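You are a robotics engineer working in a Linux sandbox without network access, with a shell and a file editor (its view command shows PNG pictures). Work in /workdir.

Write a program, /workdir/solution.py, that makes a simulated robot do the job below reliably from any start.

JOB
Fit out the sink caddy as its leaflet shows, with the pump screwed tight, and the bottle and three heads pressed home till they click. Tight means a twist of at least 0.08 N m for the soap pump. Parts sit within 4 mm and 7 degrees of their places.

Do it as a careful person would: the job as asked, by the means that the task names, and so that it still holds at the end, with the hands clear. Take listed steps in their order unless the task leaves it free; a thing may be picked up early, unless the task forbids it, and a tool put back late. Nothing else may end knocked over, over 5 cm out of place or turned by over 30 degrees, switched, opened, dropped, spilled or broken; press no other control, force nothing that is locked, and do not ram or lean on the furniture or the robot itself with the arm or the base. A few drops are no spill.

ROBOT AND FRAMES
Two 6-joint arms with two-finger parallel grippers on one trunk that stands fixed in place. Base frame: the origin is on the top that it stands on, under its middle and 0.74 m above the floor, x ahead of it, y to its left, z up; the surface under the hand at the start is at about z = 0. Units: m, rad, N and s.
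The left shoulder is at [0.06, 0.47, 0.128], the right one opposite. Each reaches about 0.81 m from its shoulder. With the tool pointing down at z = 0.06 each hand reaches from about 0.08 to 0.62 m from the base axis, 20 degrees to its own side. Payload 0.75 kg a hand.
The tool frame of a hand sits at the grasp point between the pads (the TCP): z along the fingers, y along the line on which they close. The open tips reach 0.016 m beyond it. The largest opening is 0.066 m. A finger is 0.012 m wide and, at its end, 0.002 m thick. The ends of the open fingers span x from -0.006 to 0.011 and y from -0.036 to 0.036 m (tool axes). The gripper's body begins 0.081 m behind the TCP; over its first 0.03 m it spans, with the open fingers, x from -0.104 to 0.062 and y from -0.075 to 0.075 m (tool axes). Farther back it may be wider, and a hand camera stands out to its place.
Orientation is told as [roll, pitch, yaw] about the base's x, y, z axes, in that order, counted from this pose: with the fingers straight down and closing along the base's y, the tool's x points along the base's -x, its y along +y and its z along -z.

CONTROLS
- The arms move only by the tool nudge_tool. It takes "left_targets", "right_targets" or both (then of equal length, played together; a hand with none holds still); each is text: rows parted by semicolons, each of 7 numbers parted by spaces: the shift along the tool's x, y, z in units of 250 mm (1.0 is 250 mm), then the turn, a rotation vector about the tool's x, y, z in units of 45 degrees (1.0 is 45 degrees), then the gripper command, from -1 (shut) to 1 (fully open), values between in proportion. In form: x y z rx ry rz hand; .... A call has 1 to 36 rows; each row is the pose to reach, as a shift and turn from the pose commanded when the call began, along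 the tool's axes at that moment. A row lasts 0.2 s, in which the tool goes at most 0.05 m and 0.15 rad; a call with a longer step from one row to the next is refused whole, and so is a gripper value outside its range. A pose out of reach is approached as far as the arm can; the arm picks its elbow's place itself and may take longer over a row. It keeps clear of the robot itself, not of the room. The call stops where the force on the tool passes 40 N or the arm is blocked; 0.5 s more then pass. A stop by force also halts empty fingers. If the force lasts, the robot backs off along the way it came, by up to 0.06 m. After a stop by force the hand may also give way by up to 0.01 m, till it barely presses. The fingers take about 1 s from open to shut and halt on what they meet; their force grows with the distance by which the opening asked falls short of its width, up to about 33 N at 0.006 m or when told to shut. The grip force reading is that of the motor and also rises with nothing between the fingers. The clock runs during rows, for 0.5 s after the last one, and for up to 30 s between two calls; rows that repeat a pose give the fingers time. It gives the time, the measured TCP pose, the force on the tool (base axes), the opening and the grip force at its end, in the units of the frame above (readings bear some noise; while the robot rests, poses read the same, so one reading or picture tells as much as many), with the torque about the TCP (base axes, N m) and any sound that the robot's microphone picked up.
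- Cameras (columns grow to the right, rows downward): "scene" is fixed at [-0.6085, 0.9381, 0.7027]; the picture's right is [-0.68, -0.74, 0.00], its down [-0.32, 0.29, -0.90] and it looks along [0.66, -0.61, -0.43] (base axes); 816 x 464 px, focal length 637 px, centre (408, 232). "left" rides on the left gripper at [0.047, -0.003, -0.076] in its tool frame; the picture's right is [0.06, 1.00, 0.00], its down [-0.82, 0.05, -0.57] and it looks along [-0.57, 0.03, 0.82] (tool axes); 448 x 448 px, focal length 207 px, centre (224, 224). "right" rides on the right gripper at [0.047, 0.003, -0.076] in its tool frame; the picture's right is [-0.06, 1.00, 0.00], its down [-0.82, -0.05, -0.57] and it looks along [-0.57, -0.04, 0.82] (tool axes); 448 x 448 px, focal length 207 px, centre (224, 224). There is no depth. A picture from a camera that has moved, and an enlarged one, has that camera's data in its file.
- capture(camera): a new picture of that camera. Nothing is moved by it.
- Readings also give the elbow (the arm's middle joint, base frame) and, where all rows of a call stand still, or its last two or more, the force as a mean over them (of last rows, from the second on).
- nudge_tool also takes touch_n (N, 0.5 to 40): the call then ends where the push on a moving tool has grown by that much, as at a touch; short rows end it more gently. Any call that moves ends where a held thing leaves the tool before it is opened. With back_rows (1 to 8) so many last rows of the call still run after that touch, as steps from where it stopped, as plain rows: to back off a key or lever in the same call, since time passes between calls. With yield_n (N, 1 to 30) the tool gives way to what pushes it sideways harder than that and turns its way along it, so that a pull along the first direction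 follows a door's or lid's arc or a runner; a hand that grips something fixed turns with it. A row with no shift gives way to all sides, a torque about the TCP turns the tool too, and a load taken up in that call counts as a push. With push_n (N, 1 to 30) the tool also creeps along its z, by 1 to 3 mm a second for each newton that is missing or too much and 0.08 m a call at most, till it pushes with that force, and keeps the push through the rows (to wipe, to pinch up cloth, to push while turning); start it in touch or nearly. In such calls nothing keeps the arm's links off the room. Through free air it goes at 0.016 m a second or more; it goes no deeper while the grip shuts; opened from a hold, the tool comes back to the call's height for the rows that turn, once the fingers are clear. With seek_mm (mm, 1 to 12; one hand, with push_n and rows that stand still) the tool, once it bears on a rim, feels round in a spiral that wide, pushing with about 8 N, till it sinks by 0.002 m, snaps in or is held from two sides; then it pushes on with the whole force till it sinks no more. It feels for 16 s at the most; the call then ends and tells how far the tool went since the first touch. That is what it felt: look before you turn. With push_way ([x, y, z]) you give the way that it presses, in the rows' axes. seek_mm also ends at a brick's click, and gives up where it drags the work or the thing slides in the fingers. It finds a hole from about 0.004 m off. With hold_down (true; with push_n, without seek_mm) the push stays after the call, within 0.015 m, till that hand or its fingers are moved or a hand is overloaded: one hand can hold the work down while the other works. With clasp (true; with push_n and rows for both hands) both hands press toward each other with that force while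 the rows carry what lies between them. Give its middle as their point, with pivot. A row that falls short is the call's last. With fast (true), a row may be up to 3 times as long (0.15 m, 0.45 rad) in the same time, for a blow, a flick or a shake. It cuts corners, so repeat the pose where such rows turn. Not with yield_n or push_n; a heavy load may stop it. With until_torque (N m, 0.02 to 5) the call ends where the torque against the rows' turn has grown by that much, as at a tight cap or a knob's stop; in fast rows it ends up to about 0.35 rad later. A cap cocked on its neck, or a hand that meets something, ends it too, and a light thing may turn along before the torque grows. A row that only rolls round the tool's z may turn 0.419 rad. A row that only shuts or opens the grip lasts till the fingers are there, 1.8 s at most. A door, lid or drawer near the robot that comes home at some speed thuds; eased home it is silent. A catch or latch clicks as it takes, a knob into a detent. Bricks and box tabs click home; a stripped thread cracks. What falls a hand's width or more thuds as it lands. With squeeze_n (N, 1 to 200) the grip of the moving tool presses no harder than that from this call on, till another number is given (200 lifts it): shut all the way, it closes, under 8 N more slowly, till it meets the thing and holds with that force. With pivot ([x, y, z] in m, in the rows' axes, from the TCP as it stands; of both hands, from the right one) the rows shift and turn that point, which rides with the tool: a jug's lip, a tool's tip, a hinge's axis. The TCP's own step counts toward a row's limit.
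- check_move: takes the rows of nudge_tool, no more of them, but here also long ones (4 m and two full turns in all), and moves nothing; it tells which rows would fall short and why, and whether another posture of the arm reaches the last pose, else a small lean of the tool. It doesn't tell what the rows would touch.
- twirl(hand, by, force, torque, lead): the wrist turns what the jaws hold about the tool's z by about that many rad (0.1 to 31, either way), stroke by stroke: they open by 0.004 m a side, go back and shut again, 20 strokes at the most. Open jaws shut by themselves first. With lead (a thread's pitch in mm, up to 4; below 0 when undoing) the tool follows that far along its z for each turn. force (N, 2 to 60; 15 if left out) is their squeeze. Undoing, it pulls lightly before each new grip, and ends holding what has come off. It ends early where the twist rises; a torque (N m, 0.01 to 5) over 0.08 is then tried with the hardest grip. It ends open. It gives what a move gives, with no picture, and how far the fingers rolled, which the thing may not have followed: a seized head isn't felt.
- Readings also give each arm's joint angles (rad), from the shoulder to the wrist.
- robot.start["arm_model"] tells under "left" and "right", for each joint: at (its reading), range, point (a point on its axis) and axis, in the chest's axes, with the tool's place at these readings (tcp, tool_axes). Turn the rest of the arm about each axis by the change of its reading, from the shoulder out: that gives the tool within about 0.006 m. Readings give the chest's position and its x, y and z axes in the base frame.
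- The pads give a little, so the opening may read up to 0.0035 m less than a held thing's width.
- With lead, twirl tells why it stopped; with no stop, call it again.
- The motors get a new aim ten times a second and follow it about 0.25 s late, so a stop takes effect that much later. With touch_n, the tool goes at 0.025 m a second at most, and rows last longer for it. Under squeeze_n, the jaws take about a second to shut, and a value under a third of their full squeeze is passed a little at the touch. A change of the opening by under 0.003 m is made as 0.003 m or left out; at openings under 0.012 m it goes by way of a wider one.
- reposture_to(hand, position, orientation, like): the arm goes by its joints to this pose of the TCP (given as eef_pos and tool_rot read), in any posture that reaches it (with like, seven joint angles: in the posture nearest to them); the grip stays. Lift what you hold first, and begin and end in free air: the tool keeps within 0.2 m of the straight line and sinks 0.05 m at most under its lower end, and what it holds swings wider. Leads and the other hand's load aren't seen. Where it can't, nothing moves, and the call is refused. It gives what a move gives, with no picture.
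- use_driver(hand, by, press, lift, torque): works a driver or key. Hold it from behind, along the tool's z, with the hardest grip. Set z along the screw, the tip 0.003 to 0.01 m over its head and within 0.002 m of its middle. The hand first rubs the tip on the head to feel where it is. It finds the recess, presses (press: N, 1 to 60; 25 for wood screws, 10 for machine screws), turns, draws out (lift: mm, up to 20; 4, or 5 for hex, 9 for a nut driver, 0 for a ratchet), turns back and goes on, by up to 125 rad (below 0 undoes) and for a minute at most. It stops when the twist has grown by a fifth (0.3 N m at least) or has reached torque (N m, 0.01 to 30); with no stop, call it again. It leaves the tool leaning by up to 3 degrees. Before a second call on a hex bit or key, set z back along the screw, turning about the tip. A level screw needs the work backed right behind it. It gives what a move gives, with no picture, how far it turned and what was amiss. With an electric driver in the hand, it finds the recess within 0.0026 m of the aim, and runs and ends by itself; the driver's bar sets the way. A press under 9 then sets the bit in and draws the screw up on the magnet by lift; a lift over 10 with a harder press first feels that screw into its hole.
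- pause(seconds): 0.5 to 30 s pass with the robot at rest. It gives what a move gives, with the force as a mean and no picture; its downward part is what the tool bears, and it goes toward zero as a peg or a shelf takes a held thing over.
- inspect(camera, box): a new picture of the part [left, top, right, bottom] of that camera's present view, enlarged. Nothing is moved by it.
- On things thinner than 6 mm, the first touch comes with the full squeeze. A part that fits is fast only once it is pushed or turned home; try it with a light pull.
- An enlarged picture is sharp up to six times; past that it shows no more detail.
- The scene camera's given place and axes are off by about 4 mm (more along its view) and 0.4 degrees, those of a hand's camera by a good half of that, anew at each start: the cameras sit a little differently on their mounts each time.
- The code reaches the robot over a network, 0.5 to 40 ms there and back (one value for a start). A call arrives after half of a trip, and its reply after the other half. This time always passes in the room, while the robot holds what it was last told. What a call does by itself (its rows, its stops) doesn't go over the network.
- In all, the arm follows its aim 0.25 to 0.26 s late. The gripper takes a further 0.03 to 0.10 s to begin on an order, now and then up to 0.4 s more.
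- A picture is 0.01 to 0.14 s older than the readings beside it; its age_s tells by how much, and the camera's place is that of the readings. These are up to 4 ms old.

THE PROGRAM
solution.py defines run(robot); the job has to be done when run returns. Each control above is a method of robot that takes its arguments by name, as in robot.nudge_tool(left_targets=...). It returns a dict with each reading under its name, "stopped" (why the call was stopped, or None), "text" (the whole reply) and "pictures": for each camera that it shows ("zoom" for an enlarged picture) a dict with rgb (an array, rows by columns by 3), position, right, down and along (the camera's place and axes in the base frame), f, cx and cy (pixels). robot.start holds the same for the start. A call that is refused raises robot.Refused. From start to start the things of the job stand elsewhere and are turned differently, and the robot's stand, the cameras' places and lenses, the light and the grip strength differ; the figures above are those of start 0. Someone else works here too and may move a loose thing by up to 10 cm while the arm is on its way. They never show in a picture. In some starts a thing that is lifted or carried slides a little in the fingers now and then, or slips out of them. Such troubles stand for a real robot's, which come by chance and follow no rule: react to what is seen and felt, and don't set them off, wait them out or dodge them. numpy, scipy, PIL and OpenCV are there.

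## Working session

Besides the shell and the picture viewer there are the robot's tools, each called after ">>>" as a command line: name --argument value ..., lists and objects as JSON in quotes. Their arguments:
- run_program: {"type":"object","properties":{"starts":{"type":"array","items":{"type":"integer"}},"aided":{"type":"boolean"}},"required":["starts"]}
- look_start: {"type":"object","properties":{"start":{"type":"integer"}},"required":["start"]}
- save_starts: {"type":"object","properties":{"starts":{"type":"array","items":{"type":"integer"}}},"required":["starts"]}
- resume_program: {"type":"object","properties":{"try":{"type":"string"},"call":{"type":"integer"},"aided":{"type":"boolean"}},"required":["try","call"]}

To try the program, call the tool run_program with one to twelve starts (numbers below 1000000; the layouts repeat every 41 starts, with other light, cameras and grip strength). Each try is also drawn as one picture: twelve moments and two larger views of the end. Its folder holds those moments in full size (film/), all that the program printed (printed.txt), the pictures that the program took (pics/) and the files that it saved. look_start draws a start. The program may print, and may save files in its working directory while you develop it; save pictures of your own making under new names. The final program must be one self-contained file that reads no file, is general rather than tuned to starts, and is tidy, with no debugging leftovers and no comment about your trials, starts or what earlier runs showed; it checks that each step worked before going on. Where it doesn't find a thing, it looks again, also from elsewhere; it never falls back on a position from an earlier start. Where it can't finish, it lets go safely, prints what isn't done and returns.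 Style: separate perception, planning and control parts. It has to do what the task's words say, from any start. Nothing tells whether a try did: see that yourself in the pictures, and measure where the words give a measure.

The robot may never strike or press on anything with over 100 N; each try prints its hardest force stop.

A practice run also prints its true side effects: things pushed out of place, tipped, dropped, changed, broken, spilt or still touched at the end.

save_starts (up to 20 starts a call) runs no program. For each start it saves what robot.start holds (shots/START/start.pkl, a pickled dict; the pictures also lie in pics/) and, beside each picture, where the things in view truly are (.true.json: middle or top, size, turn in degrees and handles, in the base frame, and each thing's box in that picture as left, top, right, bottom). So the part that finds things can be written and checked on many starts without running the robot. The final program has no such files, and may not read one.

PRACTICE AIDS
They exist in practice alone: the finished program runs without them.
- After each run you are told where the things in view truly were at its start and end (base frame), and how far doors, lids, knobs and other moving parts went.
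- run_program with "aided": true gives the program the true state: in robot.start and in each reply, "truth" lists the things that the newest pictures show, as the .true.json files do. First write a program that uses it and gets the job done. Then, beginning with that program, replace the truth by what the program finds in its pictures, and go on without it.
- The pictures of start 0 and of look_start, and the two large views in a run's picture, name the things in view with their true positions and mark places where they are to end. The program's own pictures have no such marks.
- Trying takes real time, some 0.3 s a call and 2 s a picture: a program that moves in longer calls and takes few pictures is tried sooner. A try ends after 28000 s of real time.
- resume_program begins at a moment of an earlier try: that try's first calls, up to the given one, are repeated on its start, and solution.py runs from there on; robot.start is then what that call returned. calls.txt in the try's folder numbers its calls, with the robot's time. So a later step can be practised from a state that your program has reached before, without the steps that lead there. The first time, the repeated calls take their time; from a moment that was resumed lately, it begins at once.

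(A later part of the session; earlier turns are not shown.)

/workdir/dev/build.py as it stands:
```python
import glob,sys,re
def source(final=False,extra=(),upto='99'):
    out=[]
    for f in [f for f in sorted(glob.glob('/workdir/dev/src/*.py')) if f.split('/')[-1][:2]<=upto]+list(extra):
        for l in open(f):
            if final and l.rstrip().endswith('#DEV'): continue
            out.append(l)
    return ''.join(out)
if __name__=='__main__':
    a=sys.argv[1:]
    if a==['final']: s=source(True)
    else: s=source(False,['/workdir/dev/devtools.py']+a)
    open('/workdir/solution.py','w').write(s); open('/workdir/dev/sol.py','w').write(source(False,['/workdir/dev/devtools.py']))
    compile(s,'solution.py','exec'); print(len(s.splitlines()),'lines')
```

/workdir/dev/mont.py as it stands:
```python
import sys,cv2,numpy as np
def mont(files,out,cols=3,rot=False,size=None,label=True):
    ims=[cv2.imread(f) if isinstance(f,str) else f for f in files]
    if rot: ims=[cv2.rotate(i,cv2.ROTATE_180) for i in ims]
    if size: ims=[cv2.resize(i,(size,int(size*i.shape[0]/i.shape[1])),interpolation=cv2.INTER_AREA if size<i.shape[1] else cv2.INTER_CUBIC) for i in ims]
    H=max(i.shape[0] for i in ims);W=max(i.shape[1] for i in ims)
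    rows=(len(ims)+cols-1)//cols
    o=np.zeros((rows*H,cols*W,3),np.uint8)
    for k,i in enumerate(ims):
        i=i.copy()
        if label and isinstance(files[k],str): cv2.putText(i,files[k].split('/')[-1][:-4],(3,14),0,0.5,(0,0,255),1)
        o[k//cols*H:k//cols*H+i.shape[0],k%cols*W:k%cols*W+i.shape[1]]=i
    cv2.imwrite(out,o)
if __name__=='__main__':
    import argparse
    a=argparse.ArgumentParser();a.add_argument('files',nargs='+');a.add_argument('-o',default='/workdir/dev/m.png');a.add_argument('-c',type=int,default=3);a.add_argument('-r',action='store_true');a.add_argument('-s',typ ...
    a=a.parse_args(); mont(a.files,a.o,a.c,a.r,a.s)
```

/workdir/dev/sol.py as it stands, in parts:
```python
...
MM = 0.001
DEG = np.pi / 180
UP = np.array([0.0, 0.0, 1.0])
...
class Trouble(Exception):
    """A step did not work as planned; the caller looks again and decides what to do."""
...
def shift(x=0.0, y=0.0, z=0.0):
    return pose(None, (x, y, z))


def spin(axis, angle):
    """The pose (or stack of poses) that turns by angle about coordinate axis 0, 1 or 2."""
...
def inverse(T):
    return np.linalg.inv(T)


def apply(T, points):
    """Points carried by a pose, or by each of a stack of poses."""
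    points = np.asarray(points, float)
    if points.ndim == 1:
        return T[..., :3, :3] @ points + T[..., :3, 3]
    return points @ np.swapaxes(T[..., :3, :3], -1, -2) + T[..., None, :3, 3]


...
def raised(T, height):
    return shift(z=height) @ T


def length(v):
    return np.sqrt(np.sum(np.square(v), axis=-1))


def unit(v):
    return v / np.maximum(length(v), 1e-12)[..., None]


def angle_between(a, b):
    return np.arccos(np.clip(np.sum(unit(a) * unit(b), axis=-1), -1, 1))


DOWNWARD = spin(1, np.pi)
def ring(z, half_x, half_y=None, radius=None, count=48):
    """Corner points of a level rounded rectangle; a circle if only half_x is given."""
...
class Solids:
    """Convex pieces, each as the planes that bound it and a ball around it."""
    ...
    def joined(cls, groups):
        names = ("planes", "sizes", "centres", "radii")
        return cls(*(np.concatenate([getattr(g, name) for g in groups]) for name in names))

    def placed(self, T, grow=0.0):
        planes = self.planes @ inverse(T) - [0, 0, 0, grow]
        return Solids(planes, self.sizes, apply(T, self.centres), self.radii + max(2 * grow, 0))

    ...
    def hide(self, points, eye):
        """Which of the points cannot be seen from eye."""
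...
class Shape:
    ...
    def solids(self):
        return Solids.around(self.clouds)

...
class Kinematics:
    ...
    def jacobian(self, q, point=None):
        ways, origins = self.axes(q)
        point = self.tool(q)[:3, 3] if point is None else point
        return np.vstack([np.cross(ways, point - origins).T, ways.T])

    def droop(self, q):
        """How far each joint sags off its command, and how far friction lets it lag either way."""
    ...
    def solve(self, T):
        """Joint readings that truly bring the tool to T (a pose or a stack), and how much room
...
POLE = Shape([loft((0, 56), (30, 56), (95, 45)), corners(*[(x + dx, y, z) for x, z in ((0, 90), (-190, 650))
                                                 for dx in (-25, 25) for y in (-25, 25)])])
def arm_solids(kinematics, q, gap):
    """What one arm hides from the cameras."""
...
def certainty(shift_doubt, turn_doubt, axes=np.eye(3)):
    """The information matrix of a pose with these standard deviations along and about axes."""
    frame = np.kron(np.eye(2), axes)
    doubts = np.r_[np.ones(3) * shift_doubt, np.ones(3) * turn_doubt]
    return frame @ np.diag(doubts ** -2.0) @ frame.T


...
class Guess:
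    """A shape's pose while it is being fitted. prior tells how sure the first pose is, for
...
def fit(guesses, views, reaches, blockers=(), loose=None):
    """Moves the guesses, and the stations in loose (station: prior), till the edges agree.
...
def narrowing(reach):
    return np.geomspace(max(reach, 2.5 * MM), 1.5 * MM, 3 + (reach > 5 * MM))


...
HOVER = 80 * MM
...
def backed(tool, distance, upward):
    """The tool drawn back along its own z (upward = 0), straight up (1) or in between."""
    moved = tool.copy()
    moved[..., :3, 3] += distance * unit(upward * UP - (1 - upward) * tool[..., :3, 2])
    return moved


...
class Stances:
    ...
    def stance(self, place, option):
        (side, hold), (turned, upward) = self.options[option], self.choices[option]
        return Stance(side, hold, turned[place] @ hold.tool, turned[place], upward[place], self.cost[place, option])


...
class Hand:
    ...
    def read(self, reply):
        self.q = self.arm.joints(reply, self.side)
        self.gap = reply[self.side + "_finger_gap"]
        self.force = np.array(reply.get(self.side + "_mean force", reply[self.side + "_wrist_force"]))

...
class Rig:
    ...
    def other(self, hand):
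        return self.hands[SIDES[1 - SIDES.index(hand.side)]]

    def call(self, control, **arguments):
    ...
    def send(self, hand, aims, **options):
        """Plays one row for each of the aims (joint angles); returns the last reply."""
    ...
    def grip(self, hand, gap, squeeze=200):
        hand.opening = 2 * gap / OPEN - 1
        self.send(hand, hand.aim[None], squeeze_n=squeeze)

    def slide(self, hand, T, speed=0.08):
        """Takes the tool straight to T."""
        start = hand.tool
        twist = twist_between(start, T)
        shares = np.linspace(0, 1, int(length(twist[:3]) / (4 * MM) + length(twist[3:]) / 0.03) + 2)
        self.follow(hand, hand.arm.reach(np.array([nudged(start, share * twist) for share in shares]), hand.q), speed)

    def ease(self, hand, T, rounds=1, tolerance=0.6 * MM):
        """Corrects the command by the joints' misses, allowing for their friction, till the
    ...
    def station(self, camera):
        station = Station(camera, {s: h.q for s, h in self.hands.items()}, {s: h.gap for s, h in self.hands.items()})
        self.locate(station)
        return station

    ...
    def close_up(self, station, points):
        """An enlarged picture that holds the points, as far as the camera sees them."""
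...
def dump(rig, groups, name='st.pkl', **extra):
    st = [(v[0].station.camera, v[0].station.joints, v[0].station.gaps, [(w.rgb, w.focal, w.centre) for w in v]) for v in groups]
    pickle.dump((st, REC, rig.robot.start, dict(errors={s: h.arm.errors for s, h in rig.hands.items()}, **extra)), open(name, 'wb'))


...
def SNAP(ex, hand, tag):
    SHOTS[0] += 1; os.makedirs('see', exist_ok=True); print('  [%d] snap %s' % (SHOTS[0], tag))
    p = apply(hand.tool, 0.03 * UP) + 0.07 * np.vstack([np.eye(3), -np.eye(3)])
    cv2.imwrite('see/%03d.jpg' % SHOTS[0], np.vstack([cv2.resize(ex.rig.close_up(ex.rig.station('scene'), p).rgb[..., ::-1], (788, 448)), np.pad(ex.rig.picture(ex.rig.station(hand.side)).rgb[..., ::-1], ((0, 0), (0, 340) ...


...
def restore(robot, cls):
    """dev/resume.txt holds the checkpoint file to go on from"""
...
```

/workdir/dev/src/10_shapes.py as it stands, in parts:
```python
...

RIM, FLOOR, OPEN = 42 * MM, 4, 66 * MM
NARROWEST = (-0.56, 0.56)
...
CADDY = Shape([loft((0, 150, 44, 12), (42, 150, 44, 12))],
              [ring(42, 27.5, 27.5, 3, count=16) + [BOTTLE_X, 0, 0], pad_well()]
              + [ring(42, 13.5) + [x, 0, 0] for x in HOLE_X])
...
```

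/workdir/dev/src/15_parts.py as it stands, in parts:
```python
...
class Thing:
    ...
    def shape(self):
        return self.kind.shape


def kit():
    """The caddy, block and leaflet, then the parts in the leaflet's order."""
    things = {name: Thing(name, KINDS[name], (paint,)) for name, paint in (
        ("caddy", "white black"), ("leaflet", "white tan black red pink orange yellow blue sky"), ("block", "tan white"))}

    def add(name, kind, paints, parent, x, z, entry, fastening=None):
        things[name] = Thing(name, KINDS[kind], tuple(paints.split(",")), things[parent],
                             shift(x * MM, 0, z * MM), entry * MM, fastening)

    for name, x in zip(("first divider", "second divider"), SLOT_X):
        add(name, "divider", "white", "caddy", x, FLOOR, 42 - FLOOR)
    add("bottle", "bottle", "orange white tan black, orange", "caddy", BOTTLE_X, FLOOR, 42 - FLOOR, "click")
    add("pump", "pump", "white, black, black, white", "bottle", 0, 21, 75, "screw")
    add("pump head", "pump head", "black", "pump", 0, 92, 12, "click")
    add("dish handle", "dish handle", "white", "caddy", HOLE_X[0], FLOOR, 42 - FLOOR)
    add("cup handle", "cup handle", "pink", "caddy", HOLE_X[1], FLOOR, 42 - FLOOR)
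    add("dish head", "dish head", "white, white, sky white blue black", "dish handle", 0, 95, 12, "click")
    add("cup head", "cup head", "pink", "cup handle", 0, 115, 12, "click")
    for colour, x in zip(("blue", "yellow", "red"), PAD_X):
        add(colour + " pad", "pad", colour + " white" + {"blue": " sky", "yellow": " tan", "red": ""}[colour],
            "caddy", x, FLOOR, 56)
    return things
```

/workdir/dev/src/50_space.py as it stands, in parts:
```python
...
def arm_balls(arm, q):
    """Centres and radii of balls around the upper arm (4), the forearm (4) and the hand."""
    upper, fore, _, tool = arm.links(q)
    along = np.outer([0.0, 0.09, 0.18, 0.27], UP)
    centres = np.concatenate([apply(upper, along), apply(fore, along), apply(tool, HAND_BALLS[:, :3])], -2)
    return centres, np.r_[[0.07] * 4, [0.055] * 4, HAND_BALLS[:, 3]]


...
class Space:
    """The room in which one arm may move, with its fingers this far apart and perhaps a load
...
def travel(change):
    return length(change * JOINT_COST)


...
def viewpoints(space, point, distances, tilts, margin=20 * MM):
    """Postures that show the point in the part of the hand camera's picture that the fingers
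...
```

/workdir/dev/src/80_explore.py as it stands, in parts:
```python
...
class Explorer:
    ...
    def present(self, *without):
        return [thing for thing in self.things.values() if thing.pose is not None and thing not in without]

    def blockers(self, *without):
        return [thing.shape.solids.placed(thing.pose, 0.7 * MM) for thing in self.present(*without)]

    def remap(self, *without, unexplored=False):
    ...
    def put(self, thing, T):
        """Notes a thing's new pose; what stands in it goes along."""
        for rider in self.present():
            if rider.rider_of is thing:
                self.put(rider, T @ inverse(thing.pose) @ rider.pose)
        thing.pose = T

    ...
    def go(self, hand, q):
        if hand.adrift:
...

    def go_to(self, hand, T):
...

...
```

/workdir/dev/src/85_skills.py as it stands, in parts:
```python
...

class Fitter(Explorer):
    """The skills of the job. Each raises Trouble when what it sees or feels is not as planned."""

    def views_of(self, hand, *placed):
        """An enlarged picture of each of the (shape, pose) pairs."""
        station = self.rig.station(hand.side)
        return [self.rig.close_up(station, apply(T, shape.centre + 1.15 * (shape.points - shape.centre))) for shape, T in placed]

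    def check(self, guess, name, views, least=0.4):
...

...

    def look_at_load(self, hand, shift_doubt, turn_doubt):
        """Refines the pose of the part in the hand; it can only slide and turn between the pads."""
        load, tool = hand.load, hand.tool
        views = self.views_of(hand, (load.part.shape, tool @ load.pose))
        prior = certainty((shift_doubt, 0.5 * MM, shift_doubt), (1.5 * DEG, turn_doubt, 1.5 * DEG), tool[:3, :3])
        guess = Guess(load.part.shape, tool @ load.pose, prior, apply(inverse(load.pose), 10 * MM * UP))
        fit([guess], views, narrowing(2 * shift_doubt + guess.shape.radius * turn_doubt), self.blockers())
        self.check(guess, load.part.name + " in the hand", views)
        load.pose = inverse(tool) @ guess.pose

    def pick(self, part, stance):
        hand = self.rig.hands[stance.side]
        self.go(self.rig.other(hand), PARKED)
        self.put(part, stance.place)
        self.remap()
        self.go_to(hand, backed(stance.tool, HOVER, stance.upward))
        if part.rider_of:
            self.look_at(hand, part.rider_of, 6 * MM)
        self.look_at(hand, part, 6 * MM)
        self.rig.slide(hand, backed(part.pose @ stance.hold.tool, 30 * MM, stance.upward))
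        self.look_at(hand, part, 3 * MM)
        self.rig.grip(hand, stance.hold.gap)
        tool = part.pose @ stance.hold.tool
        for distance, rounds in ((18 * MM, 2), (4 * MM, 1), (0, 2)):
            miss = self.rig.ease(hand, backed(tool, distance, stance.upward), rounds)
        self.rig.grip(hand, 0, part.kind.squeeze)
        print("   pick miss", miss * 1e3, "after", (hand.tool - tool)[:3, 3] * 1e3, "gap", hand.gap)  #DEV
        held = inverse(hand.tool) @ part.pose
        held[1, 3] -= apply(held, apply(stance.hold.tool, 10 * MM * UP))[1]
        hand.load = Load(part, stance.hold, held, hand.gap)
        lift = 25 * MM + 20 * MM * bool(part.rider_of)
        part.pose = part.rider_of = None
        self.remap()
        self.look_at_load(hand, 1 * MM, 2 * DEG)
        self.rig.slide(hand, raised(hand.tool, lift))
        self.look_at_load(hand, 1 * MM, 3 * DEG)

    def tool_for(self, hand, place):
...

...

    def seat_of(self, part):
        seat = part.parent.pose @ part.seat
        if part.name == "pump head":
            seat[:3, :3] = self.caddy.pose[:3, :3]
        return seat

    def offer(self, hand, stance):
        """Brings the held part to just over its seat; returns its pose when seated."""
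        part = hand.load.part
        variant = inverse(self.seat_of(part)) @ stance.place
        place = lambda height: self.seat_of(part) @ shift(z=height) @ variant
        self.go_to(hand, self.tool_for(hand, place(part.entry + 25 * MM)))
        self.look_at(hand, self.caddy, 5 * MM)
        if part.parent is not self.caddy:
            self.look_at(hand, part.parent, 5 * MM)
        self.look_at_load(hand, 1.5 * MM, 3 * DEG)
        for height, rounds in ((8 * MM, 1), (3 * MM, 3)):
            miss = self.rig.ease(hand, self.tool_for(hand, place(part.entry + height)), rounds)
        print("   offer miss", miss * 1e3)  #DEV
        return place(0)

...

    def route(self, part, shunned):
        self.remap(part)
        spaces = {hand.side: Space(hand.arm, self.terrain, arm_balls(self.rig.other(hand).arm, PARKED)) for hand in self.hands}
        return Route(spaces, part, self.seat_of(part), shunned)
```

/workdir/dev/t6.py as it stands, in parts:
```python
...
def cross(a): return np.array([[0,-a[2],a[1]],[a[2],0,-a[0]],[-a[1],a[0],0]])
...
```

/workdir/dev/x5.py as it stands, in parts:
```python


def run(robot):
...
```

>>> resume_program --try "018_start0" --call 104

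```text
start 0: the program ran to its end; ended at 491 s after 346 calls; force stops 0; side effects: none; picture: runs/020_start0/film.png
truly, at the start (base frame, m): sink caddy middle [0.373, 0.043, 0.021], turned -85.0 degrees; caddy divider middle [0.391, 0.422, 0.032], turned -98.0 degrees; caddy divider middle [0.385, 0.378, 0.032], turned -98.0 degrees; washing-up pad middle [0.208, 0.243, 0.013], turned -88.0 degrees; washing-up pad middle [0.08, 0.143, 0.013], turned -88.0 degrees; washing-up pad middle [0.239, 0.026, 0.013], turned 166.0 degrees; dish brush handle middle [0.36, -0.154, 0.054], turned -66.0 degrees; cup brush handle middle [0.287, -0.175, 0.064], turned -64.0 degrees; dish soap bottle middle [0.212, 0.497, 0.027], turned 81.0 degrees; soap pump middle [0.276, 0.289, 0.017], turned -80.0 degrees; pump head middle [0.106, 0.269, 0.011], turned 79.0 degrees; dish brush head middle [0.368, -0.226, 0.022], turned -173.0 degrees; cup brush head middle [0.237, -0.346, 0.02], turned -19.0 degrees; caddy leaflet middle [0.559, 0.087, 0.133], turned -88.0 degrees; packing block middle [0.385, 0.378, 0.034], turned -98.0 degrees
truly, at the end (base frame, m): sink caddy middle [0.373, 0.043, 0.021], turned -85.0 degrees; caddy divider middle [0.391, 0.422, 0.032], turned -98.0 degrees; caddy divider middle [0.385, 0.378, 0.032], turned -98.0 degrees; washing-up pad middle [0.208, 0.243, 0.013], turned -88.0 degrees; washing-up pad middle [0.08, 0.143, 0.013], turned -88.0 degrees; washing-up pad middle [0.239, 0.026, 0.013], turned 166.0 degrees; dish brush handle middle [0.36, -0.154, 0.054], turned -66.0 degrees; cup brush handle middle [0.287, -0.175, 0.064], turned -64.0 degrees; dish soap bottle middle [0.212, 0.497, 0.027], turned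 81.0 degrees; soap pump middle [0.276, 0.289, 0.017], turned -80.0 degrees; pump head middle [0.106, 0.269, 0.011], turned 79.0 degrees; dish brush head middle [0.368, -0.226, 0.022], turned -173.0 degrees; cup brush head middle [0.237, -0.346, 0.02], turned -19.0 degrees; packing block middle [0.385, 0.378, 0.034], turned -98.0 degrees; caddy leaflet middle [0.559, 0.087, 0.133], turned -88.0 degrees
2:0.3(-6.9) -2:-2.2(-6.7) -2:0.1(-8.8) -8:-9.0(-7.8) -8:-9.4(-6.4)
joint 0 sag,lag [np.float64(-0.0), np.float64(2.2)]
12:6.7(1.5) 12:13.1(0.4) 1:-0.3(1.6) 1:0.3(2.3) 1:0.2(3.1) 1:0.4(3.7) 1:-0.5(5.2) 1:0.1(6.1) 1:0.1(7.0) 1:-0.0(8.1) 2:0.1(10.0) 2:-0.0(12.0) 2:6.6(7.4) 2:6.4(3.0) 4:2.9(4.2) 4:0.7(7.4) 4:3.5(7.9) 8:11.5(4.3) 8:7.7(4.6) -4:0.1(0.6) -4:-4.0(0.6) -4:-8.9(5.5) -4:-0.3(1.8) -4:-5.8(3.6) -4:-4.0(3.6) -4:-8.3(7.9) -4:-0.1(4.0) -4:-1.5(1.5) -4:-1.3(-1.2) -1:-0.2(-2.0) -1:-5.3(2.3) -1:-0.2(1.5) -1:0.2(0.2) -1:-3.0(2.2) -1:-5.3(6.5) -1:0.0(5.5) -1:0.0(4.5) -2:-3.5(6.0) -2:0.3(3.7) -2:-1.7(3.4) -2:-2.2(3.6) -8:-4.9(0.5) -8:-9.1(1.6)
joint 1 sag,lag [np.float64(8.1), np.float64(7.2)]
12:5.6(-3.4) 12:9.2(-0.6) 1:2.1(-1.7) 1:1.7(-2.4) 1:0.0(-1.4) 1:0.2(-0.6) 1:1.2(-0.8) 1:3.4(-3.1) 1:1.3(-3.4) 1:0.2(-2.6) 2:3.9(-4.5) 2:8.1(-10.5) 2:1.7(-10.2) 2:0.2(-8.4) 4:-0.5(-4.0) 4:3.7(-3.7) 4:2.2(-1.9) 8:8.2(-2.1) 8:7.7(-1.8) -4:0.8(-6.6) -4:-0.3(-10.4) -4:0.1(-14.5) -4:0.3(-18.8) -4:-0.1(-22.7) -4:-5.5(-21.2) -4:-1.7(-23.5) -4:-5.7(-21.8) -4:-6.9(-18.9) -4:0.2(-23.1) -1:-2.2(-21.8) -1:-1.1(-21.7) -1:-0.2(-22.6) -1:-0.9(-22.7) -1:-1.0(-22.7) -1:0.0(-23.7) -1:-1.0(-23.7) -1:-4.7(-19.9) -2:-0.7(-21.2) -2:-0.2(-23.0) -2:-0.4(-24.7) -2:-9.1(-17.6) -8:-5.2(-20.4) -8:-5.7(-22.7)
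joint 2 sag,lag [np.float64(9.0), np.float64(7.9)]
12:9.7(-1.5) 12:8.4(2.2) 1:-0.1(3.2) 1:3.0(1.2) 1:0.8(1.4) 1:1.8(0.6) 1:1.3(0.3) 1:1.8(-0.6) 1:-0.8(1.2) 1:0.2(2.0) 2:0.8(3.3) 2:1.9(3.4) 2:4.3(1.1) 2:0.4(2.7) 4:6.8(-0.2) 4:4.4(-0.6) 4:0.6(2.8) 8:10.9(-0.1) 8:4.9(3.1) -4:0.0(-0.9) -4:-0.4(-4.6) -4:-0.4(-8.2) -4:-1.2(-11.0) -4:-6.8(-8.2) -4:-1.1(-11.1) -4:-2.1(-12.9) -4:-7.7(-9.2) -4:-2.5(-10.7) -4:-4.6(-10.1) -1:-2.6(-8.4) -1:-1.8(-7.7) -1:-2.2(-6.4) -1:-0.4(-7.0) -1:-0.7(-7.3) -1:-0.9(-7.4) -1:0.3(-8.8) -1:-0.9(-8.8) -2:-0.8(-10.0) -2:-3.5(-8.5) -2:-0.5(-10.0) -2:0.6(-12.6) -8:-6.2(-14.3) -8:-11.4(-10.9)
joint 4 sag,lag [np.float64(2.4), np.float64(3.5)]
12:5.6(2.1) 12:11.8(2.3) 1:0.9(2.4) 1:0.5(2.8) 1:0.2(3.6) 1:0.1(4.5) 1:1.5(4.0) 1:0.4(4.6) 1:0.1(5.5) 1:12.6(-6.1) 2:-3.0(-1.1) 2:0.5(0.4) 2:0.3(2.1) 2:0.3(3.8) 4:7.2(0.6) 4:2.3(2.4) 4:0.0(6.4) 8:9.5(4.9) 8:9.8(3.1) -4:2.5(-3.4) -4:-1.8(-5.5) -4:-3.1(-6.4) -4:-6.6(-3.8) -4:0.3(-8.1) -4:-4.0(-8.1) -4:-0.8(-11.3) -4:-4.7(-10.6) -4:-1.1(-13.5) -4:0.6(-18.1) -1:-14.0(-5.1) -1:-0.1(-6.0) -1:0.0(-7.0) -1:0.3(-8.3) -1:0.4(-9.7) -1:-2.0(-8.7) -1:-8.4(-1.3) -1:-0.3(-2.0) -2:-0.0(-4.0) -2:0.0(-6.0) -2:0.3(-8.3) -2:-3.3(-7.0) -8:-5.2(-9.8) -8:-4.5(-13.3)
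```

```bash
cd /workdir
cat > dev/x6.py <<'E'


def run(robot):
    cv2.setNumThreads(1); ex, resumed = restore(robot, Fitter); rig = ex.rig; h = ex.hands[0]
    T0 = h.tool; way = (T0[:3, :3].T @ -UP).tolist()
    SNAP(ex, h, 'a')
    r = rig.call('nudge_tool', left_targets='; '.join(['0 0 0 0 0 0 -1'] * 3), push_n=10, seek_mm=4, push_way=way)
    print(r['text']); print({k: v for k, v in r.items() if k not in ('text', 'pictures')}.keys()); print((h.tool - T0)[:3, 3] * 1e3)
    SNAP(ex, h, 'b')
E
python3 dev/build.py dev/x6.py; echo runs/018_start0/cp_169.pkl > dev/resume.txt; cd runs/018_start0/see; python3 /workdir/dev/mont.py 018.jpg 019.jpg -c 2 -s 680
```

```text
1981 lines
```

>>> resume_program --try "018_start0" --call 169

```text
start 0: the program ran to its end; ended at 253 s after 5 calls; force stops 0; side effects: caddy divider0 is still touched; picture: runs/021_start0/film.png
truly, at the start (base frame, m): sink caddy middle [0.373, 0.043, 0.021], turned -85.0 degrees; caddy divider middle [0.391, 0.422, 0.032], turned -98.0 degrees; caddy divider middle [0.385, 0.378, 0.032], turned -98.0 degrees; washing-up pad middle [0.208, 0.243, 0.013], turned -88.0 degrees; washing-up pad middle [0.08, 0.143, 0.013], turned -88.0 degrees; washing-up pad middle [0.239, 0.026, 0.013], turned 166.0 degrees; dish brush handle middle [0.36, -0.154, 0.054], turned -66.0 degrees; cup brush handle middle [0.287, -0.175, 0.064], turned -64.0 degrees; dish soap bottle middle [0.212, 0.497, 0.027], turned 81.0 degrees; soap pump middle [0.276, 0.289, 0.017], turned -80.0 degrees; pump head middle [0.106, 0.269, 0.011], turned 79.0 degrees; dish brush head middle [0.368, -0.226, 0.022], turned -173.0 degrees; cup brush head middle [0.237, -0.346, 0.02], turned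 -19.0 degrees; caddy leaflet middle [0.559, 0.087, 0.133], turned -88.0 degrees; packing block middle [0.385, 0.378, 0.034], turned -98.0 degrees
truly, at the end (base frame, m): sink caddy middle [0.372, 0.045, 0.021], turned -85.0 degrees; caddy divider middle [0.37, 0.049, 0.038], turned -85.0 degrees; caddy divider middle [0.369, 0.084, 0.038], turned -85.0 degrees; washing-up pad middle [0.208, 0.243, 0.013], turned -88.0 degrees; washing-up pad middle [0.08, 0.143, 0.013], turned -88.0 degrees; washing-up pad middle [0.239, 0.026, 0.013], turned 166.0 degrees; dish brush handle middle [0.36, -0.154, 0.054], turned -66.0 degrees; cup brush handle middle [0.287, -0.175, 0.064], turned -64.0 degrees; dish soap bottle middle [0.212, 0.497, 0.027], turned 81.0 degrees; pump head middle [0.106, 0.269, 0.011], turned 79.0 degrees; dish brush head middle [0.368, -0.226, 0.022], turned -173.0 degrees; cup brush head middle [0.237, -0.346, 0.02], turned -19.0 degrees; caddy leaflet middle [0.559, 0.087, 0.133], turned -88.0 degrees; packing block middle [0.385, 0.379, 0.034], turned -98.0 degrees
  [1] snap a
t: 253.0
left_eef_pos: [0.3718, 0.0542, 0.0661]
left_tool_rot: [0.004, 0.007, 0.124]
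left_wrist_force: [-0.5, 0.8, 10.8]
left_mean force: [0.48, -0.68, 8.19]
left_wrist_torque: [0.12, -0.33, 0.08]
left_finger_gap: 0.0029
left_finger_force: 32.7
left_joint angles: [0.925, 0.646, 0.0, 1.147, 0.005, 1.356, 1.047]
left_elbow: [0.197, 0.288, 0.332]
right_eef_pos: [0.3053, -0.47, 0.3292]
right_tool_rot: [0.002, -0.054, -0.001]
right_wrist_force: [0.2, -0.2, 0.2]
right_mean force: [0.09, -0.03, -0.06]
right_wrist_torque: [0.02, -0.01, -0.02]
right_finger_gap: 0.066
right_finger_force: 0.1
right_joint angles: [-0.002, -0.356, 0.0, 1.592, 0.003, 1.854, -0.002]
right_elbow: [0.0109, -0.4701, 0.43]
left joints allow a turn about the tool's z of: [4.014, -1.92]
the left tool went since the first touch: [-0.0019, 0.0012, -0.0005]
chest position: [0.0002, -0.0002, 0.1279]
chest axes: [[1.0, 0.0, 0.0001], [0.0, 1.0, 0.0], [-0.0001, 0.0, 1.0]]
dict_keys(['stopped', 't', 'left_eef_pos', 'left_tool_rot', 'left_wrist_force', 'left_mean force', 'left_wrist_torque', 'left_finger_gap', 'left_finger_force', 'left_joint angles', 'left_elbow', 'right_eef_pos', 'right_tool_rot', 'right_wrist_force', 'right_mean force', 'right_wrist_torque', 'right_finger_gap', 'right_finger_force', 'right_joint angles', 'right_elbow', "left joints allow a turn about the tool's z of", 'the left tool went since the first touch', 'chest position', 'chest axes'])
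[ -2.89   0.97 -30.77]
  [2] snap b
```

View /workdir/dev/m.png

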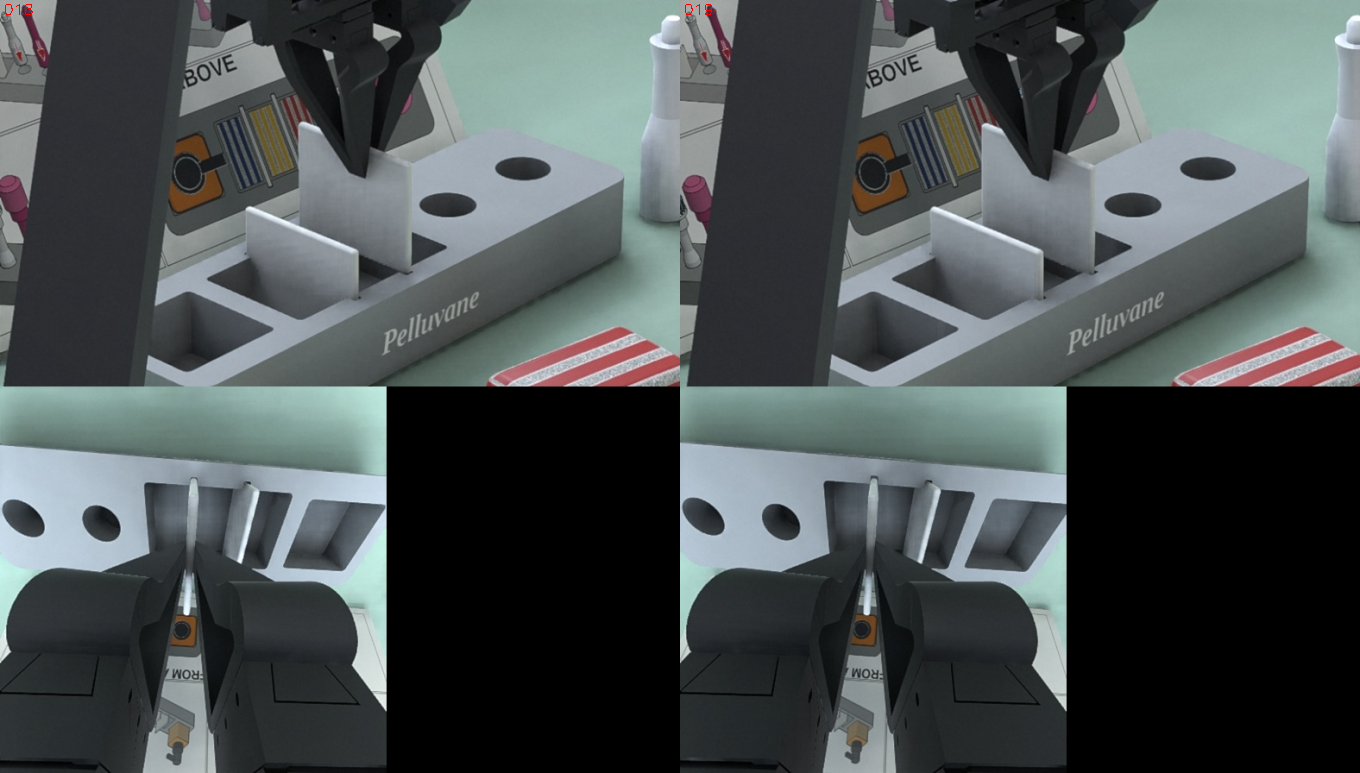

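```bash
cd /workdir
python3 - <<'E'
p='dev/src/10_shapes.py'; s=open(p).read()
s=s.replace("42 * MM, 4, 66 * MM","42 * MM, 10, 66 * MM"); open(p,'w').write(s)
p='dev/src/15_parts.py'; s=open(p).read()
s=s.replace('"caddy", x, FLOOR, 56)','"caddy", x, FLOOR, 56)'); open(p,'w').write(s)
p='dev/src/50_space.py'; s=open(p).read()
s+='''

def best_view(space, q_now, points, blockers, beside=None):
    """A posture that shows the points from the side, past the blockers. beside is the place of
    another camera whose line of sight should be crossed."""
    centre = points.mean(0)
    q, cameras = viewpoints(space, centre, (0.2, 0.27, 0.35, 0.45, 0.56), np.array([25, 45, 60, 72]) * DEG)
    if not len(q):
        raise Trouble("there is no place to look from")
    eyes, which = np.unique(cameras[:, :3, 3].round(4), axis=0, return_inverse=True)
    sight = unit(eyes - centre)
    merit = 3 * np.array([1 - blockers.hide(points, eye).mean() for eye in eyes]) \\
        - 1.5 * length(eyes - centre) - np.abs(sight[:, 2] - 0.55)
    if beside is not None:
        merit += length(np.cross(sight, unit(beside - centre)))
    return q[np.argmax(merit[which] - 0.12 * travel(q - q_now))]
'''
open(p,'w').write(s)
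p='dev/src/80_explore.py'; s=open(p).read()
s=s.replace('''        return [thing.shape.solids.placed(thing.pose, 0.7 * MM) for thing in self.present(*without)]
''','''        placed = [(thing, thing.pose) for thing in self.present()]
        placed += [(hand.load.part, hand.tool @ hand.load.pose) for hand in self.hands if hand.load]
        return [Solids.joined([thing.shape.solids.placed(T, 0.7 * MM) for thing, T in placed if thing not in without])]
''')
open(p,'w').write(s)
p='dev/src/85_skills.py'; s=open(p).read()
a=s.index('    def look_at_load'); b=s.index('    def pick(')
s=s[:a]+'''    def load_guess(self, hand, shift_doubt, turn_doubt):
        """The part in the hand; it can only slide and turn between the pads."""
        load, tool = hand.load, hand.tool
        prior = certainty((shift_doubt, 0.5 * MM, shift_doubt), (1.5 * DEG, turn_doubt, 1.5 * DEG), tool[:3, :3])
        return Guess(load.part.shape, tool @ load.pose, prior, apply(inverse(load.pose), 10 * MM * UP))

    def look_at_load(self, hand, shift_doubt, turn_doubt):
        part, guess = hand.load.part, self.load_guess(hand, shift_doubt, turn_doubt)
        views = self.views_of(hand, (part.shape, guess.pose))
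        fit([guess], views, narrowing(2 * shift_doubt + guess.shape.radius * turn_doubt), self.blockers(part))
        self.check(guess, part.name + " in the hand", views)
        hand.load.pose = inverse(hand.tool) @ guess.pose

    def watch(self, hand, points, tools):
        """Takes the other hand to where it sees the points, clear of this one at these tool poses."""
        watcher = self.rig.other(hand)
        centres, radii = arm_balls(hand.arm, np.vstack([hand.q, hand.arm.solve(np.array(tools))[0]]))
        space = Space(watcher.arm, self.terrain, (centres.reshape(-1, 3), np.tile(radii, len(centres)) + 0.025))
        blockers = Solids.joined([POLE.solids, arm_solids(hand.arm, hand.q, hand.gap), *self.blockers()])
        self.go(watcher, best_view(space, watcher.q, points, blockers, (hand.tool @ hand.arm.mount)[:3, 3]))
        return watcher

'''+s[b:]
a=s.index('    def offer('); b=s.index('    def route(')
s=s[:a]+'''    def look_at_site(self, hand, part, guess, reach):
        """Fits the part's guess, its parent and the caddy at once to what both cameras show.
        Returns the part's seat as this hand's arm has to reckon it."""
        watcher, parent, caddy = self.rig.other(hand), part.parent, self.caddy
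        site = np.vstack([apply(T, part.shape.points) for T in (guess.pose, self.seat_of(part))])
        site = np.vstack([site + 12 * MM, site - 12 * MM])
        stations = [self.rig.station(h.side) for h in (hand, watcher)]
        views = [self.rig.close_up(station, points) for station in stations
                 for points in (site, apply(caddy.pose, CADDY.points * 1.1))]
        guesses = {caddy: Guess(CADDY, caddy.pose, certainty((reach, reach, 0.7 * MM), (0.15 * DEG, 0.15 * DEG, 7 * reach)))}
        if parent is not caddy:
            prior = certainty((reach / 2, reach / 2, 1 * MM), 2 * DEG)
            guesses[parent] = Guess(parent.shape, parent.pose, prior)
        guesses[part] = guess
        fit(list(guesses.values()), views, narrowing(reach), self.blockers(*guesses), {stations[1]: certainty(1 * MM, 0.15 * DEG)})
        for thing, fitted in guesses.items():
            self.check(fitted, thing.name, views)
        self.put(caddy, levelled(guesses[caddy].pose))
        if parent is not caddy:
            self.put(parent, guesses[parent].pose)
        return seat_on(part, guesses[parent].pose, caddy.pose)

    def offer(self, hand, stance):
        """Brings the held part to just over its seat; returns its pose when seated."""
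        part = hand.load.part
        variant = inverse(self.seat_of(part)) @ stance.place
        over = self.tool_for(hand, raised(stance.place, part.entry + 15 * MM))
        self.go_to(hand, over)
        rim = ring(part.entry + 6 * MM, 0.03, count=12)
        self.watch(hand, apply(stance.place, rim), [stance.tool, backed(stance.tool, HOVER, stance.upward)])
        guess = self.load_guess(hand, 1.5 * MM, 3 * DEG)
        place = self.look_at_site(hand, part, guess, 5 * MM) @ variant
        hand.load.pose = inverse(hand.tool) @ guess.pose
        return place

    def lower(self, hand, place, height, rounds=1):
        """Eases the held part to this height over a place; returns how high it truly stands."""
        miss = self.rig.ease(hand, self.tool_for(hand, place @ shift(z=height * np.sign(place[2, 2]))), rounds)
        print("   at", round(height * 1e3, 1), "miss", miss * 1e3, "force", hand.force, "gap", hand.gap)  #DEV
        return height + miss[2]

    def insert(self, hand, stance):
        part = hand.load.part
        place = self.offer(hand, stance)
        self.lower(hand, place, part.entry + 8 * MM)
        self.lower(hand, place, part.entry + 4 * MM, 4)
        height = part.entry
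        while height > -8 * MM:
            height -= 3 * MM if height > part.entry - 8 * MM or height < 14 * MM else min(12 * MM, height - 11 * MM)
            reached = self.lower(hand, place, height)
            if reached - height > 4 * MM:
                break
        SNAP(self, hand, "down")  #DEV
        return reached

    def verify(self, hand, part):
        """How far the part is off its seat: along its axis, across it, and in angle."""
        guess = Guess(part.shape, part.pose, certainty((2 * MM, 2 * MM, 4 * MM), 3 * DEG))
        seat = self.look_at_site(hand, part, guess, 6 * MM)
        self.put(part, guess.pose)
        off = inverse(seat) @ part.pose
        print("   off", (apply(off, part.shape.centre) - part.shape.centre) * 1e3, "tilt", angle_between(off[:3, 2], UP) / DEG)  #DEV

'''+s[b:]
a=s.index('    def seat_of('); b=s.index('    def look_at_site(')
s=s[:a]+'''    def seat_of(self, part):
        return seat_on(part, part.parent.pose, self.caddy.pose)

'''+s[b:]
s=s.replace('''class Fitter(''','''def levelled(T):
    return shift(*T[:2, 3]) @ spin(2, np.arctan2(T[1, 0], T[0, 0]))


def seat_on(part, parent, caddy):
    """The part's seat on its parent at this pose, turned as the caddy is unless it fits in a well."""
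    seat = parent @ part.seat
    ahead = (inverse(seat) @ caddy)[:2, 0]
    return seat @ spin(2, np.arctan2(ahead[1], ahead[0]))


class Fitter(''')
open(p,'w').write(s)
E
sed -i "s/ex.look_at(hand, part, 4 \* MM); print('rel.*/ex.verify(hand, part)/; s/\[3:6\]/[5:6]/" dev/x5.py
python3 dev/build.py dev/x5.py; echo runs/018_start0/cp_187.pkl > dev/resume.txt
```

```text
2063 lines
```

>>> resume_program --try "018_start0" --call 187

```text
start 0: the program ran to its end; ended at 279 s after 22 calls; force stops 0; side effects: none; picture: runs/022_start0/film.png
truly, at the start (base frame, m): sink caddy middle [0.373, 0.043, 0.021], turned -85.0 degrees; caddy divider middle [0.391, 0.422, 0.032], turned -98.0 degrees; caddy divider middle [0.385, 0.378, 0.032], turned -98.0 degrees; washing-up pad middle [0.208, 0.243, 0.013], turned -88.0 degrees; washing-up pad middle [0.08, 0.143, 0.013], turned -88.0 degrees; washing-up pad middle [0.239, 0.026, 0.013], turned 166.0 degrees; dish brush handle middle [0.36, -0.154, 0.054], turned -66.0 degrees; cup brush handle middle [0.287, -0.175, 0.064], turned -64.0 degrees; dish soap bottle middle [0.212, 0.497, 0.027], turned 81.0 degrees; soap pump middle [0.276, 0.289, 0.017], turned -80.0 degrees; pump head middle [0.106, 0.269, 0.011], turned 79.0 degrees; dish brush head middle [0.368, -0.226, 0.022], turned -173.0 degrees; cup brush head middle [0.237, -0.346, 0.02], turned -19.0 degrees; caddy leaflet middle [0.559, 0.087, 0.133], turned -88.0 degrees; packing block middle [0.385, 0.378, 0.034], turned -98.0 degrees
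truly, at the end (base frame, m): sink caddy middle [0.373, 0.043, 0.021], turned -85.0 degrees; caddy divider middle [0.374, 0.047, 0.038], turned -85.0 degrees; caddy divider middle [0.37, 0.082, 0.038], turned -85.0 degrees; washing-up pad middle [0.208, 0.243, 0.013], turned -88.0 degrees; washing-up pad middle [0.08, 0.143, 0.013], turned -88.0 degrees; washing-up pad middle [0.239, 0.026, 0.013], turned 166.0 degrees; dish brush handle middle [0.36, -0.154, 0.054], turned -66.0 degrees; cup brush handle middle [0.287, -0.175, 0.064], turned -64.0 degrees; dish soap bottle middle [0.356, 0.155, 0.079], turned -175.0 degrees; soap pump middle [0.276, 0.289, 0.017], turned -80.0 degrees; pump head middle [0.106, 0.269, 0.011], turned 79.0 degrees; dish brush head middle [0.368, -0.226, 0.022], turned -173.0 degrees; cup brush head middle [0.237, -0.346, 0.02], turned -19.0 degrees; caddy leaflet middle [0.559, 0.087, 0.133], turned -88.0 degrees; packing block middle [0.385, 0.379, 0.034], turned -98.0 degrees
== bottle
   route bottle seat 0.49
  [1] caddy sup 0.99 seen 1769 moved [ 0.1  0.  -0.2] mm [-0.   0.3  0.2] deg
  [2] bottle sup 0.97 seen 1393 moved [-0.   0.2 -0.1] mm [0.1 0.  0.7] deg
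   at 40.0 miss [-0.42 -0.49  0.57] force [ 0.9 -0.1  0.7] gap 0.0532
   at 36.0 miss [-0.16 -0.23  0.4 ] force [ 0.4 -1.4 -2.5] gap 0.0532
   at 29.0 miss [ 0.57 -1.89  3.57] force [-0.1 -1.2  1. ] gap 0.0532
   at 26.0 miss [ 0.28 -1.37  4.3 ] force [-5.4  3.2  9.2] gap 0.0532
  [3] snap down
height 30.29664040146606
CHECKPOINT down 202 t 274.2 cpu 1
  [4] caddy sup 0.97 seen 2438 moved [-0.5  0.1  0.1] mm [-0.1  0.2 -0.2] deg
  [5] bottle sup 0.42 seen 1865 moved [-3.3 -1.5  3.7] mm [ 3.3 -2.  -1.1] deg
   off [ 2.94 -2.78 33.79] tilt 3.9359101610631213
CHECKPOINT bottle 209 t 278.4 cpu 1
t: 278.4
left_eef_pos: [0.3149, 0.1603, 0.1516]
left_tool_rot: [0.012, -0.719, 0.108]
left_wrist_force: [0.3, -0.2, -1.8]
left_mean force: [0.18, -0.08, -1.66]
left_wrist_torque: [-0.06, -0.02, -0.1]
left_finger_gap: 0.066
left_finger_force: 0.1
left_joint angles: [1.206, 0.054, 0.0, 1.937, -0.796, 1.107, 1.676]
left_elbow: [0.0871, 0.3989, 0.4239]
right_eef_pos: [0.428, 0.023, 0.1759]
right_tool_rot: [-0.67, -0.745, 2.827]
right_wrist_force: [-2.1, -2.1, -0.2]
right_mean force: [-1.85, -1.86, -0.02]
right_wrist_torque: [-0.06, -0.01, 0.03]
right_finger_gap: 0.066
right_finger_force: 0.1
right_joint angles: [0.672, 0.764, 0.0, 0.848, 0.946, 1.321, -2.035]
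right_elbow: [0.2559, -0.3141, 0.3039]
left joints allow a turn about the tool's z of: [4.712, -1.396]
chest position: [0.0002, -0.0002, 0.1279]
chest axes: [[1.0, 0.0, 0.0], [0.0, 1.0, 0.0], [0.0, 0.0, 1.0]]
```

```bash
cd /workdir/runs/022_start0/see; python3 /workdir/dev/mont.py 002.jpg 002b.jpg 002c.jpg 001d.jpg 005.jpg 005c.jpg -c 3 -s 448
```

```text
(no output)
```

View /workdir/dev/m.png

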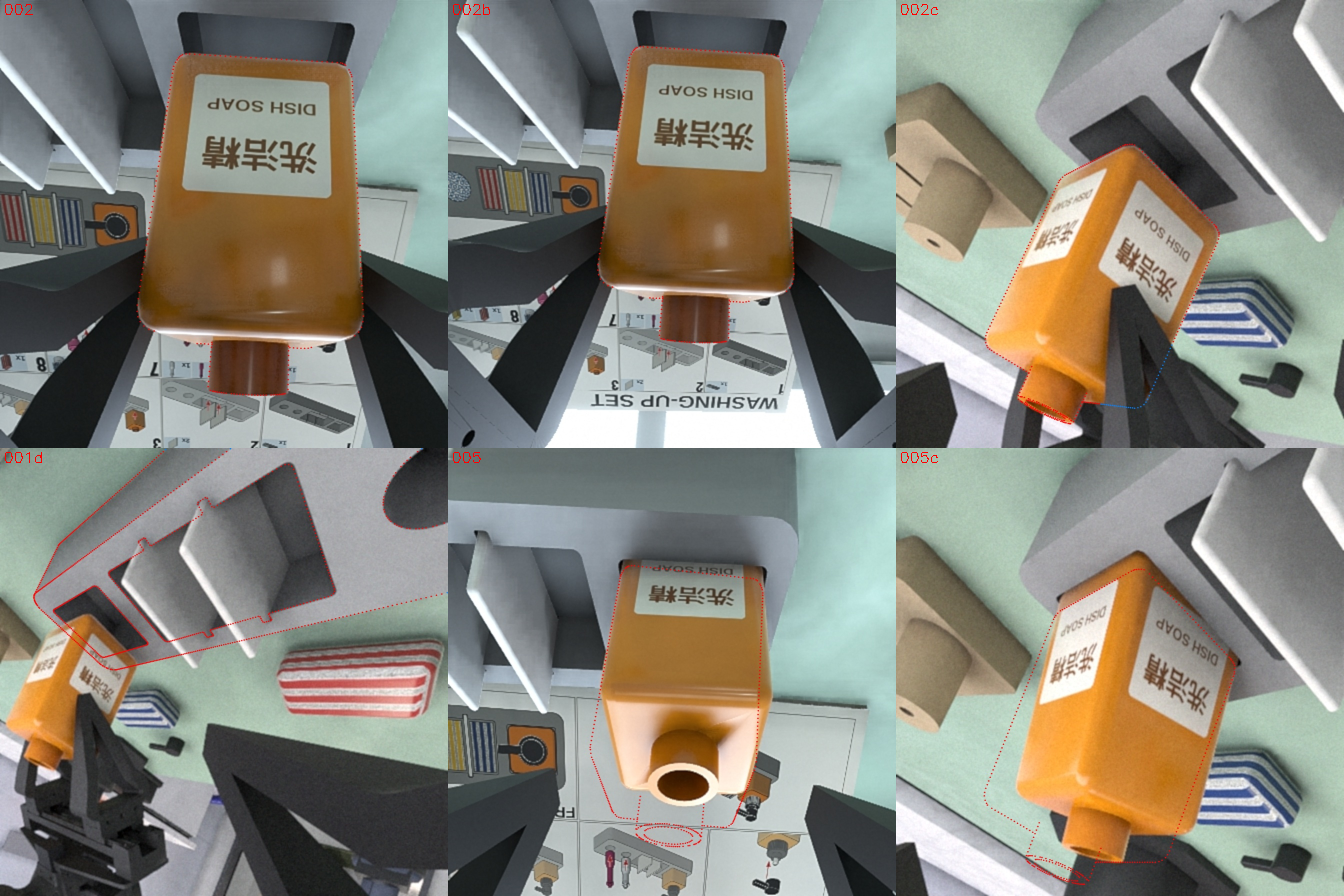

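```bash
cd /workdir; cat > dev/x6.py <<'E'


def run(robot):
    cv2.setNumThreads(1); ex, resumed = restore(robot, Fitter); rig = ex.rig; h = ex.hands[1]; out = []; rng = np.random.default_rng(0)
    rig.grip(h, 0)
    for T in (shift(0.47, -0.33, 0.0) @ spin(2, 0.3) @ DOWNWARD, shift(0.2, -0.1, 0.0) @ spin(2, 0.3) @ spin(1, -0.7) @ DOWNWARD):
        T = T @ shift(z=-0.0165); ex.go_to(h, raised(T, 0.05)); rig.slide(h, raised(T, 0.006)); q0 = h.arm.solve(raised(T, 0.002))[0]; J = h.arm.jacobian(q0, apply(T, 0.0165 * UP))
        K = np.array([43, 265, 227, 10, 37, 10]) * 2.5
        for k in range(26):
            Fz = rng.uniform(8, 24); w = np.r_[rng.uniform(-.3, .3, 2) * Fz, -Fz, 0, 0, 0]
            aim = q0 - h.arm.droop(q0)[0] + J.T @ w / K
            try: r = rig.send(h, np.array([(aim + h.aim) / 2, aim, aim, aim]))
            except Trouble as e: print(e); break
            out.append((h.q, h.aim, h.arm.jacobian(h.q), np.r_[r['right_mean force'], r['right_wrist_torque']], h.arm.droop(h.q)[0], w, h.tool))
        rig.slide(h, raised(T, 0.06))
    pickle.dump(out, open('press.pkl', 'wb'))
E
python3 dev/build.py dev/x6.py; echo runs/018_start0/cp_104.pkl > dev/resume.txt
```

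```text
2060 lines
```

>>> resume_program --try "018_start0" --call 104

```text
start 0: the program ran to its end; ended at 247 s after 59 calls; force stops 0; side effects: none; picture: runs/023_start0/film.png
truly, at the start (base frame, m): sink caddy middle [0.373, 0.043, 0.021], turned -85.0 degrees; caddy divider middle [0.391, 0.422, 0.032], turned -98.0 degrees; caddy divider middle [0.385, 0.378, 0.032], turned -98.0 degrees; washing-up pad middle [0.208, 0.243, 0.013], turned -88.0 degrees; washing-up pad middle [0.08, 0.143, 0.013], turned -88.0 degrees; washing-up pad middle [0.239, 0.026, 0.013], turned 166.0 degrees; dish brush handle middle [0.36, -0.154, 0.054], turned -66.0 degrees; cup brush handle middle [0.287, -0.175, 0.064], turned -64.0 degrees; dish soap bottle middle [0.212, 0.497, 0.027], turned 81.0 degrees; soap pump middle [0.276, 0.289, 0.017], turned -80.0 degrees; pump head middle [0.106, 0.269, 0.011], turned 79.0 degrees; dish brush head middle [0.368, -0.226, 0.022], turned -173.0 degrees; cup brush head middle [0.237, -0.346, 0.02], turned -19.0 degrees; caddy leaflet middle [0.559, 0.087, 0.133], turned -88.0 degrees; packing block middle [0.385, 0.378, 0.034], turned -98.0 degrees
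truly, at the end (base frame, m): sink caddy middle [0.373, 0.043, 0.021], turned -85.0 degrees; caddy divider middle [0.391, 0.422, 0.032], turned -98.0 degrees; caddy divider middle [0.385, 0.378, 0.032], turned -98.0 degrees; washing-up pad middle [0.208, 0.243, 0.013], turned -88.0 degrees; washing-up pad middle [0.08, 0.143, 0.013], turned -88.0 degrees; washing-up pad middle [0.239, 0.026, 0.013], turned 166.0 degrees; dish brush handle middle [0.36, -0.154, 0.054], turned -66.0 degrees; cup brush handle middle [0.287, -0.175, 0.064], turned -64.0 degrees; dish soap bottle middle [0.212, 0.497, 0.027], turned 81.0 degrees; soap pump middle [0.276, 0.289, 0.017], turned -80.0 degrees; pump head middle [0.106, 0.269, 0.011], turned 79.0 degrees; dish brush head middle [0.368, -0.226, 0.022], turned -173.0 degrees; cup brush head middle [0.237, -0.346, 0.02], turned -19.0 degrees; packing block middle [0.385, 0.378, 0.034], turned -98.0 degrees; caddy leaflet middle [0.559, 0.087, 0.133], turned -88.0 degrees
```

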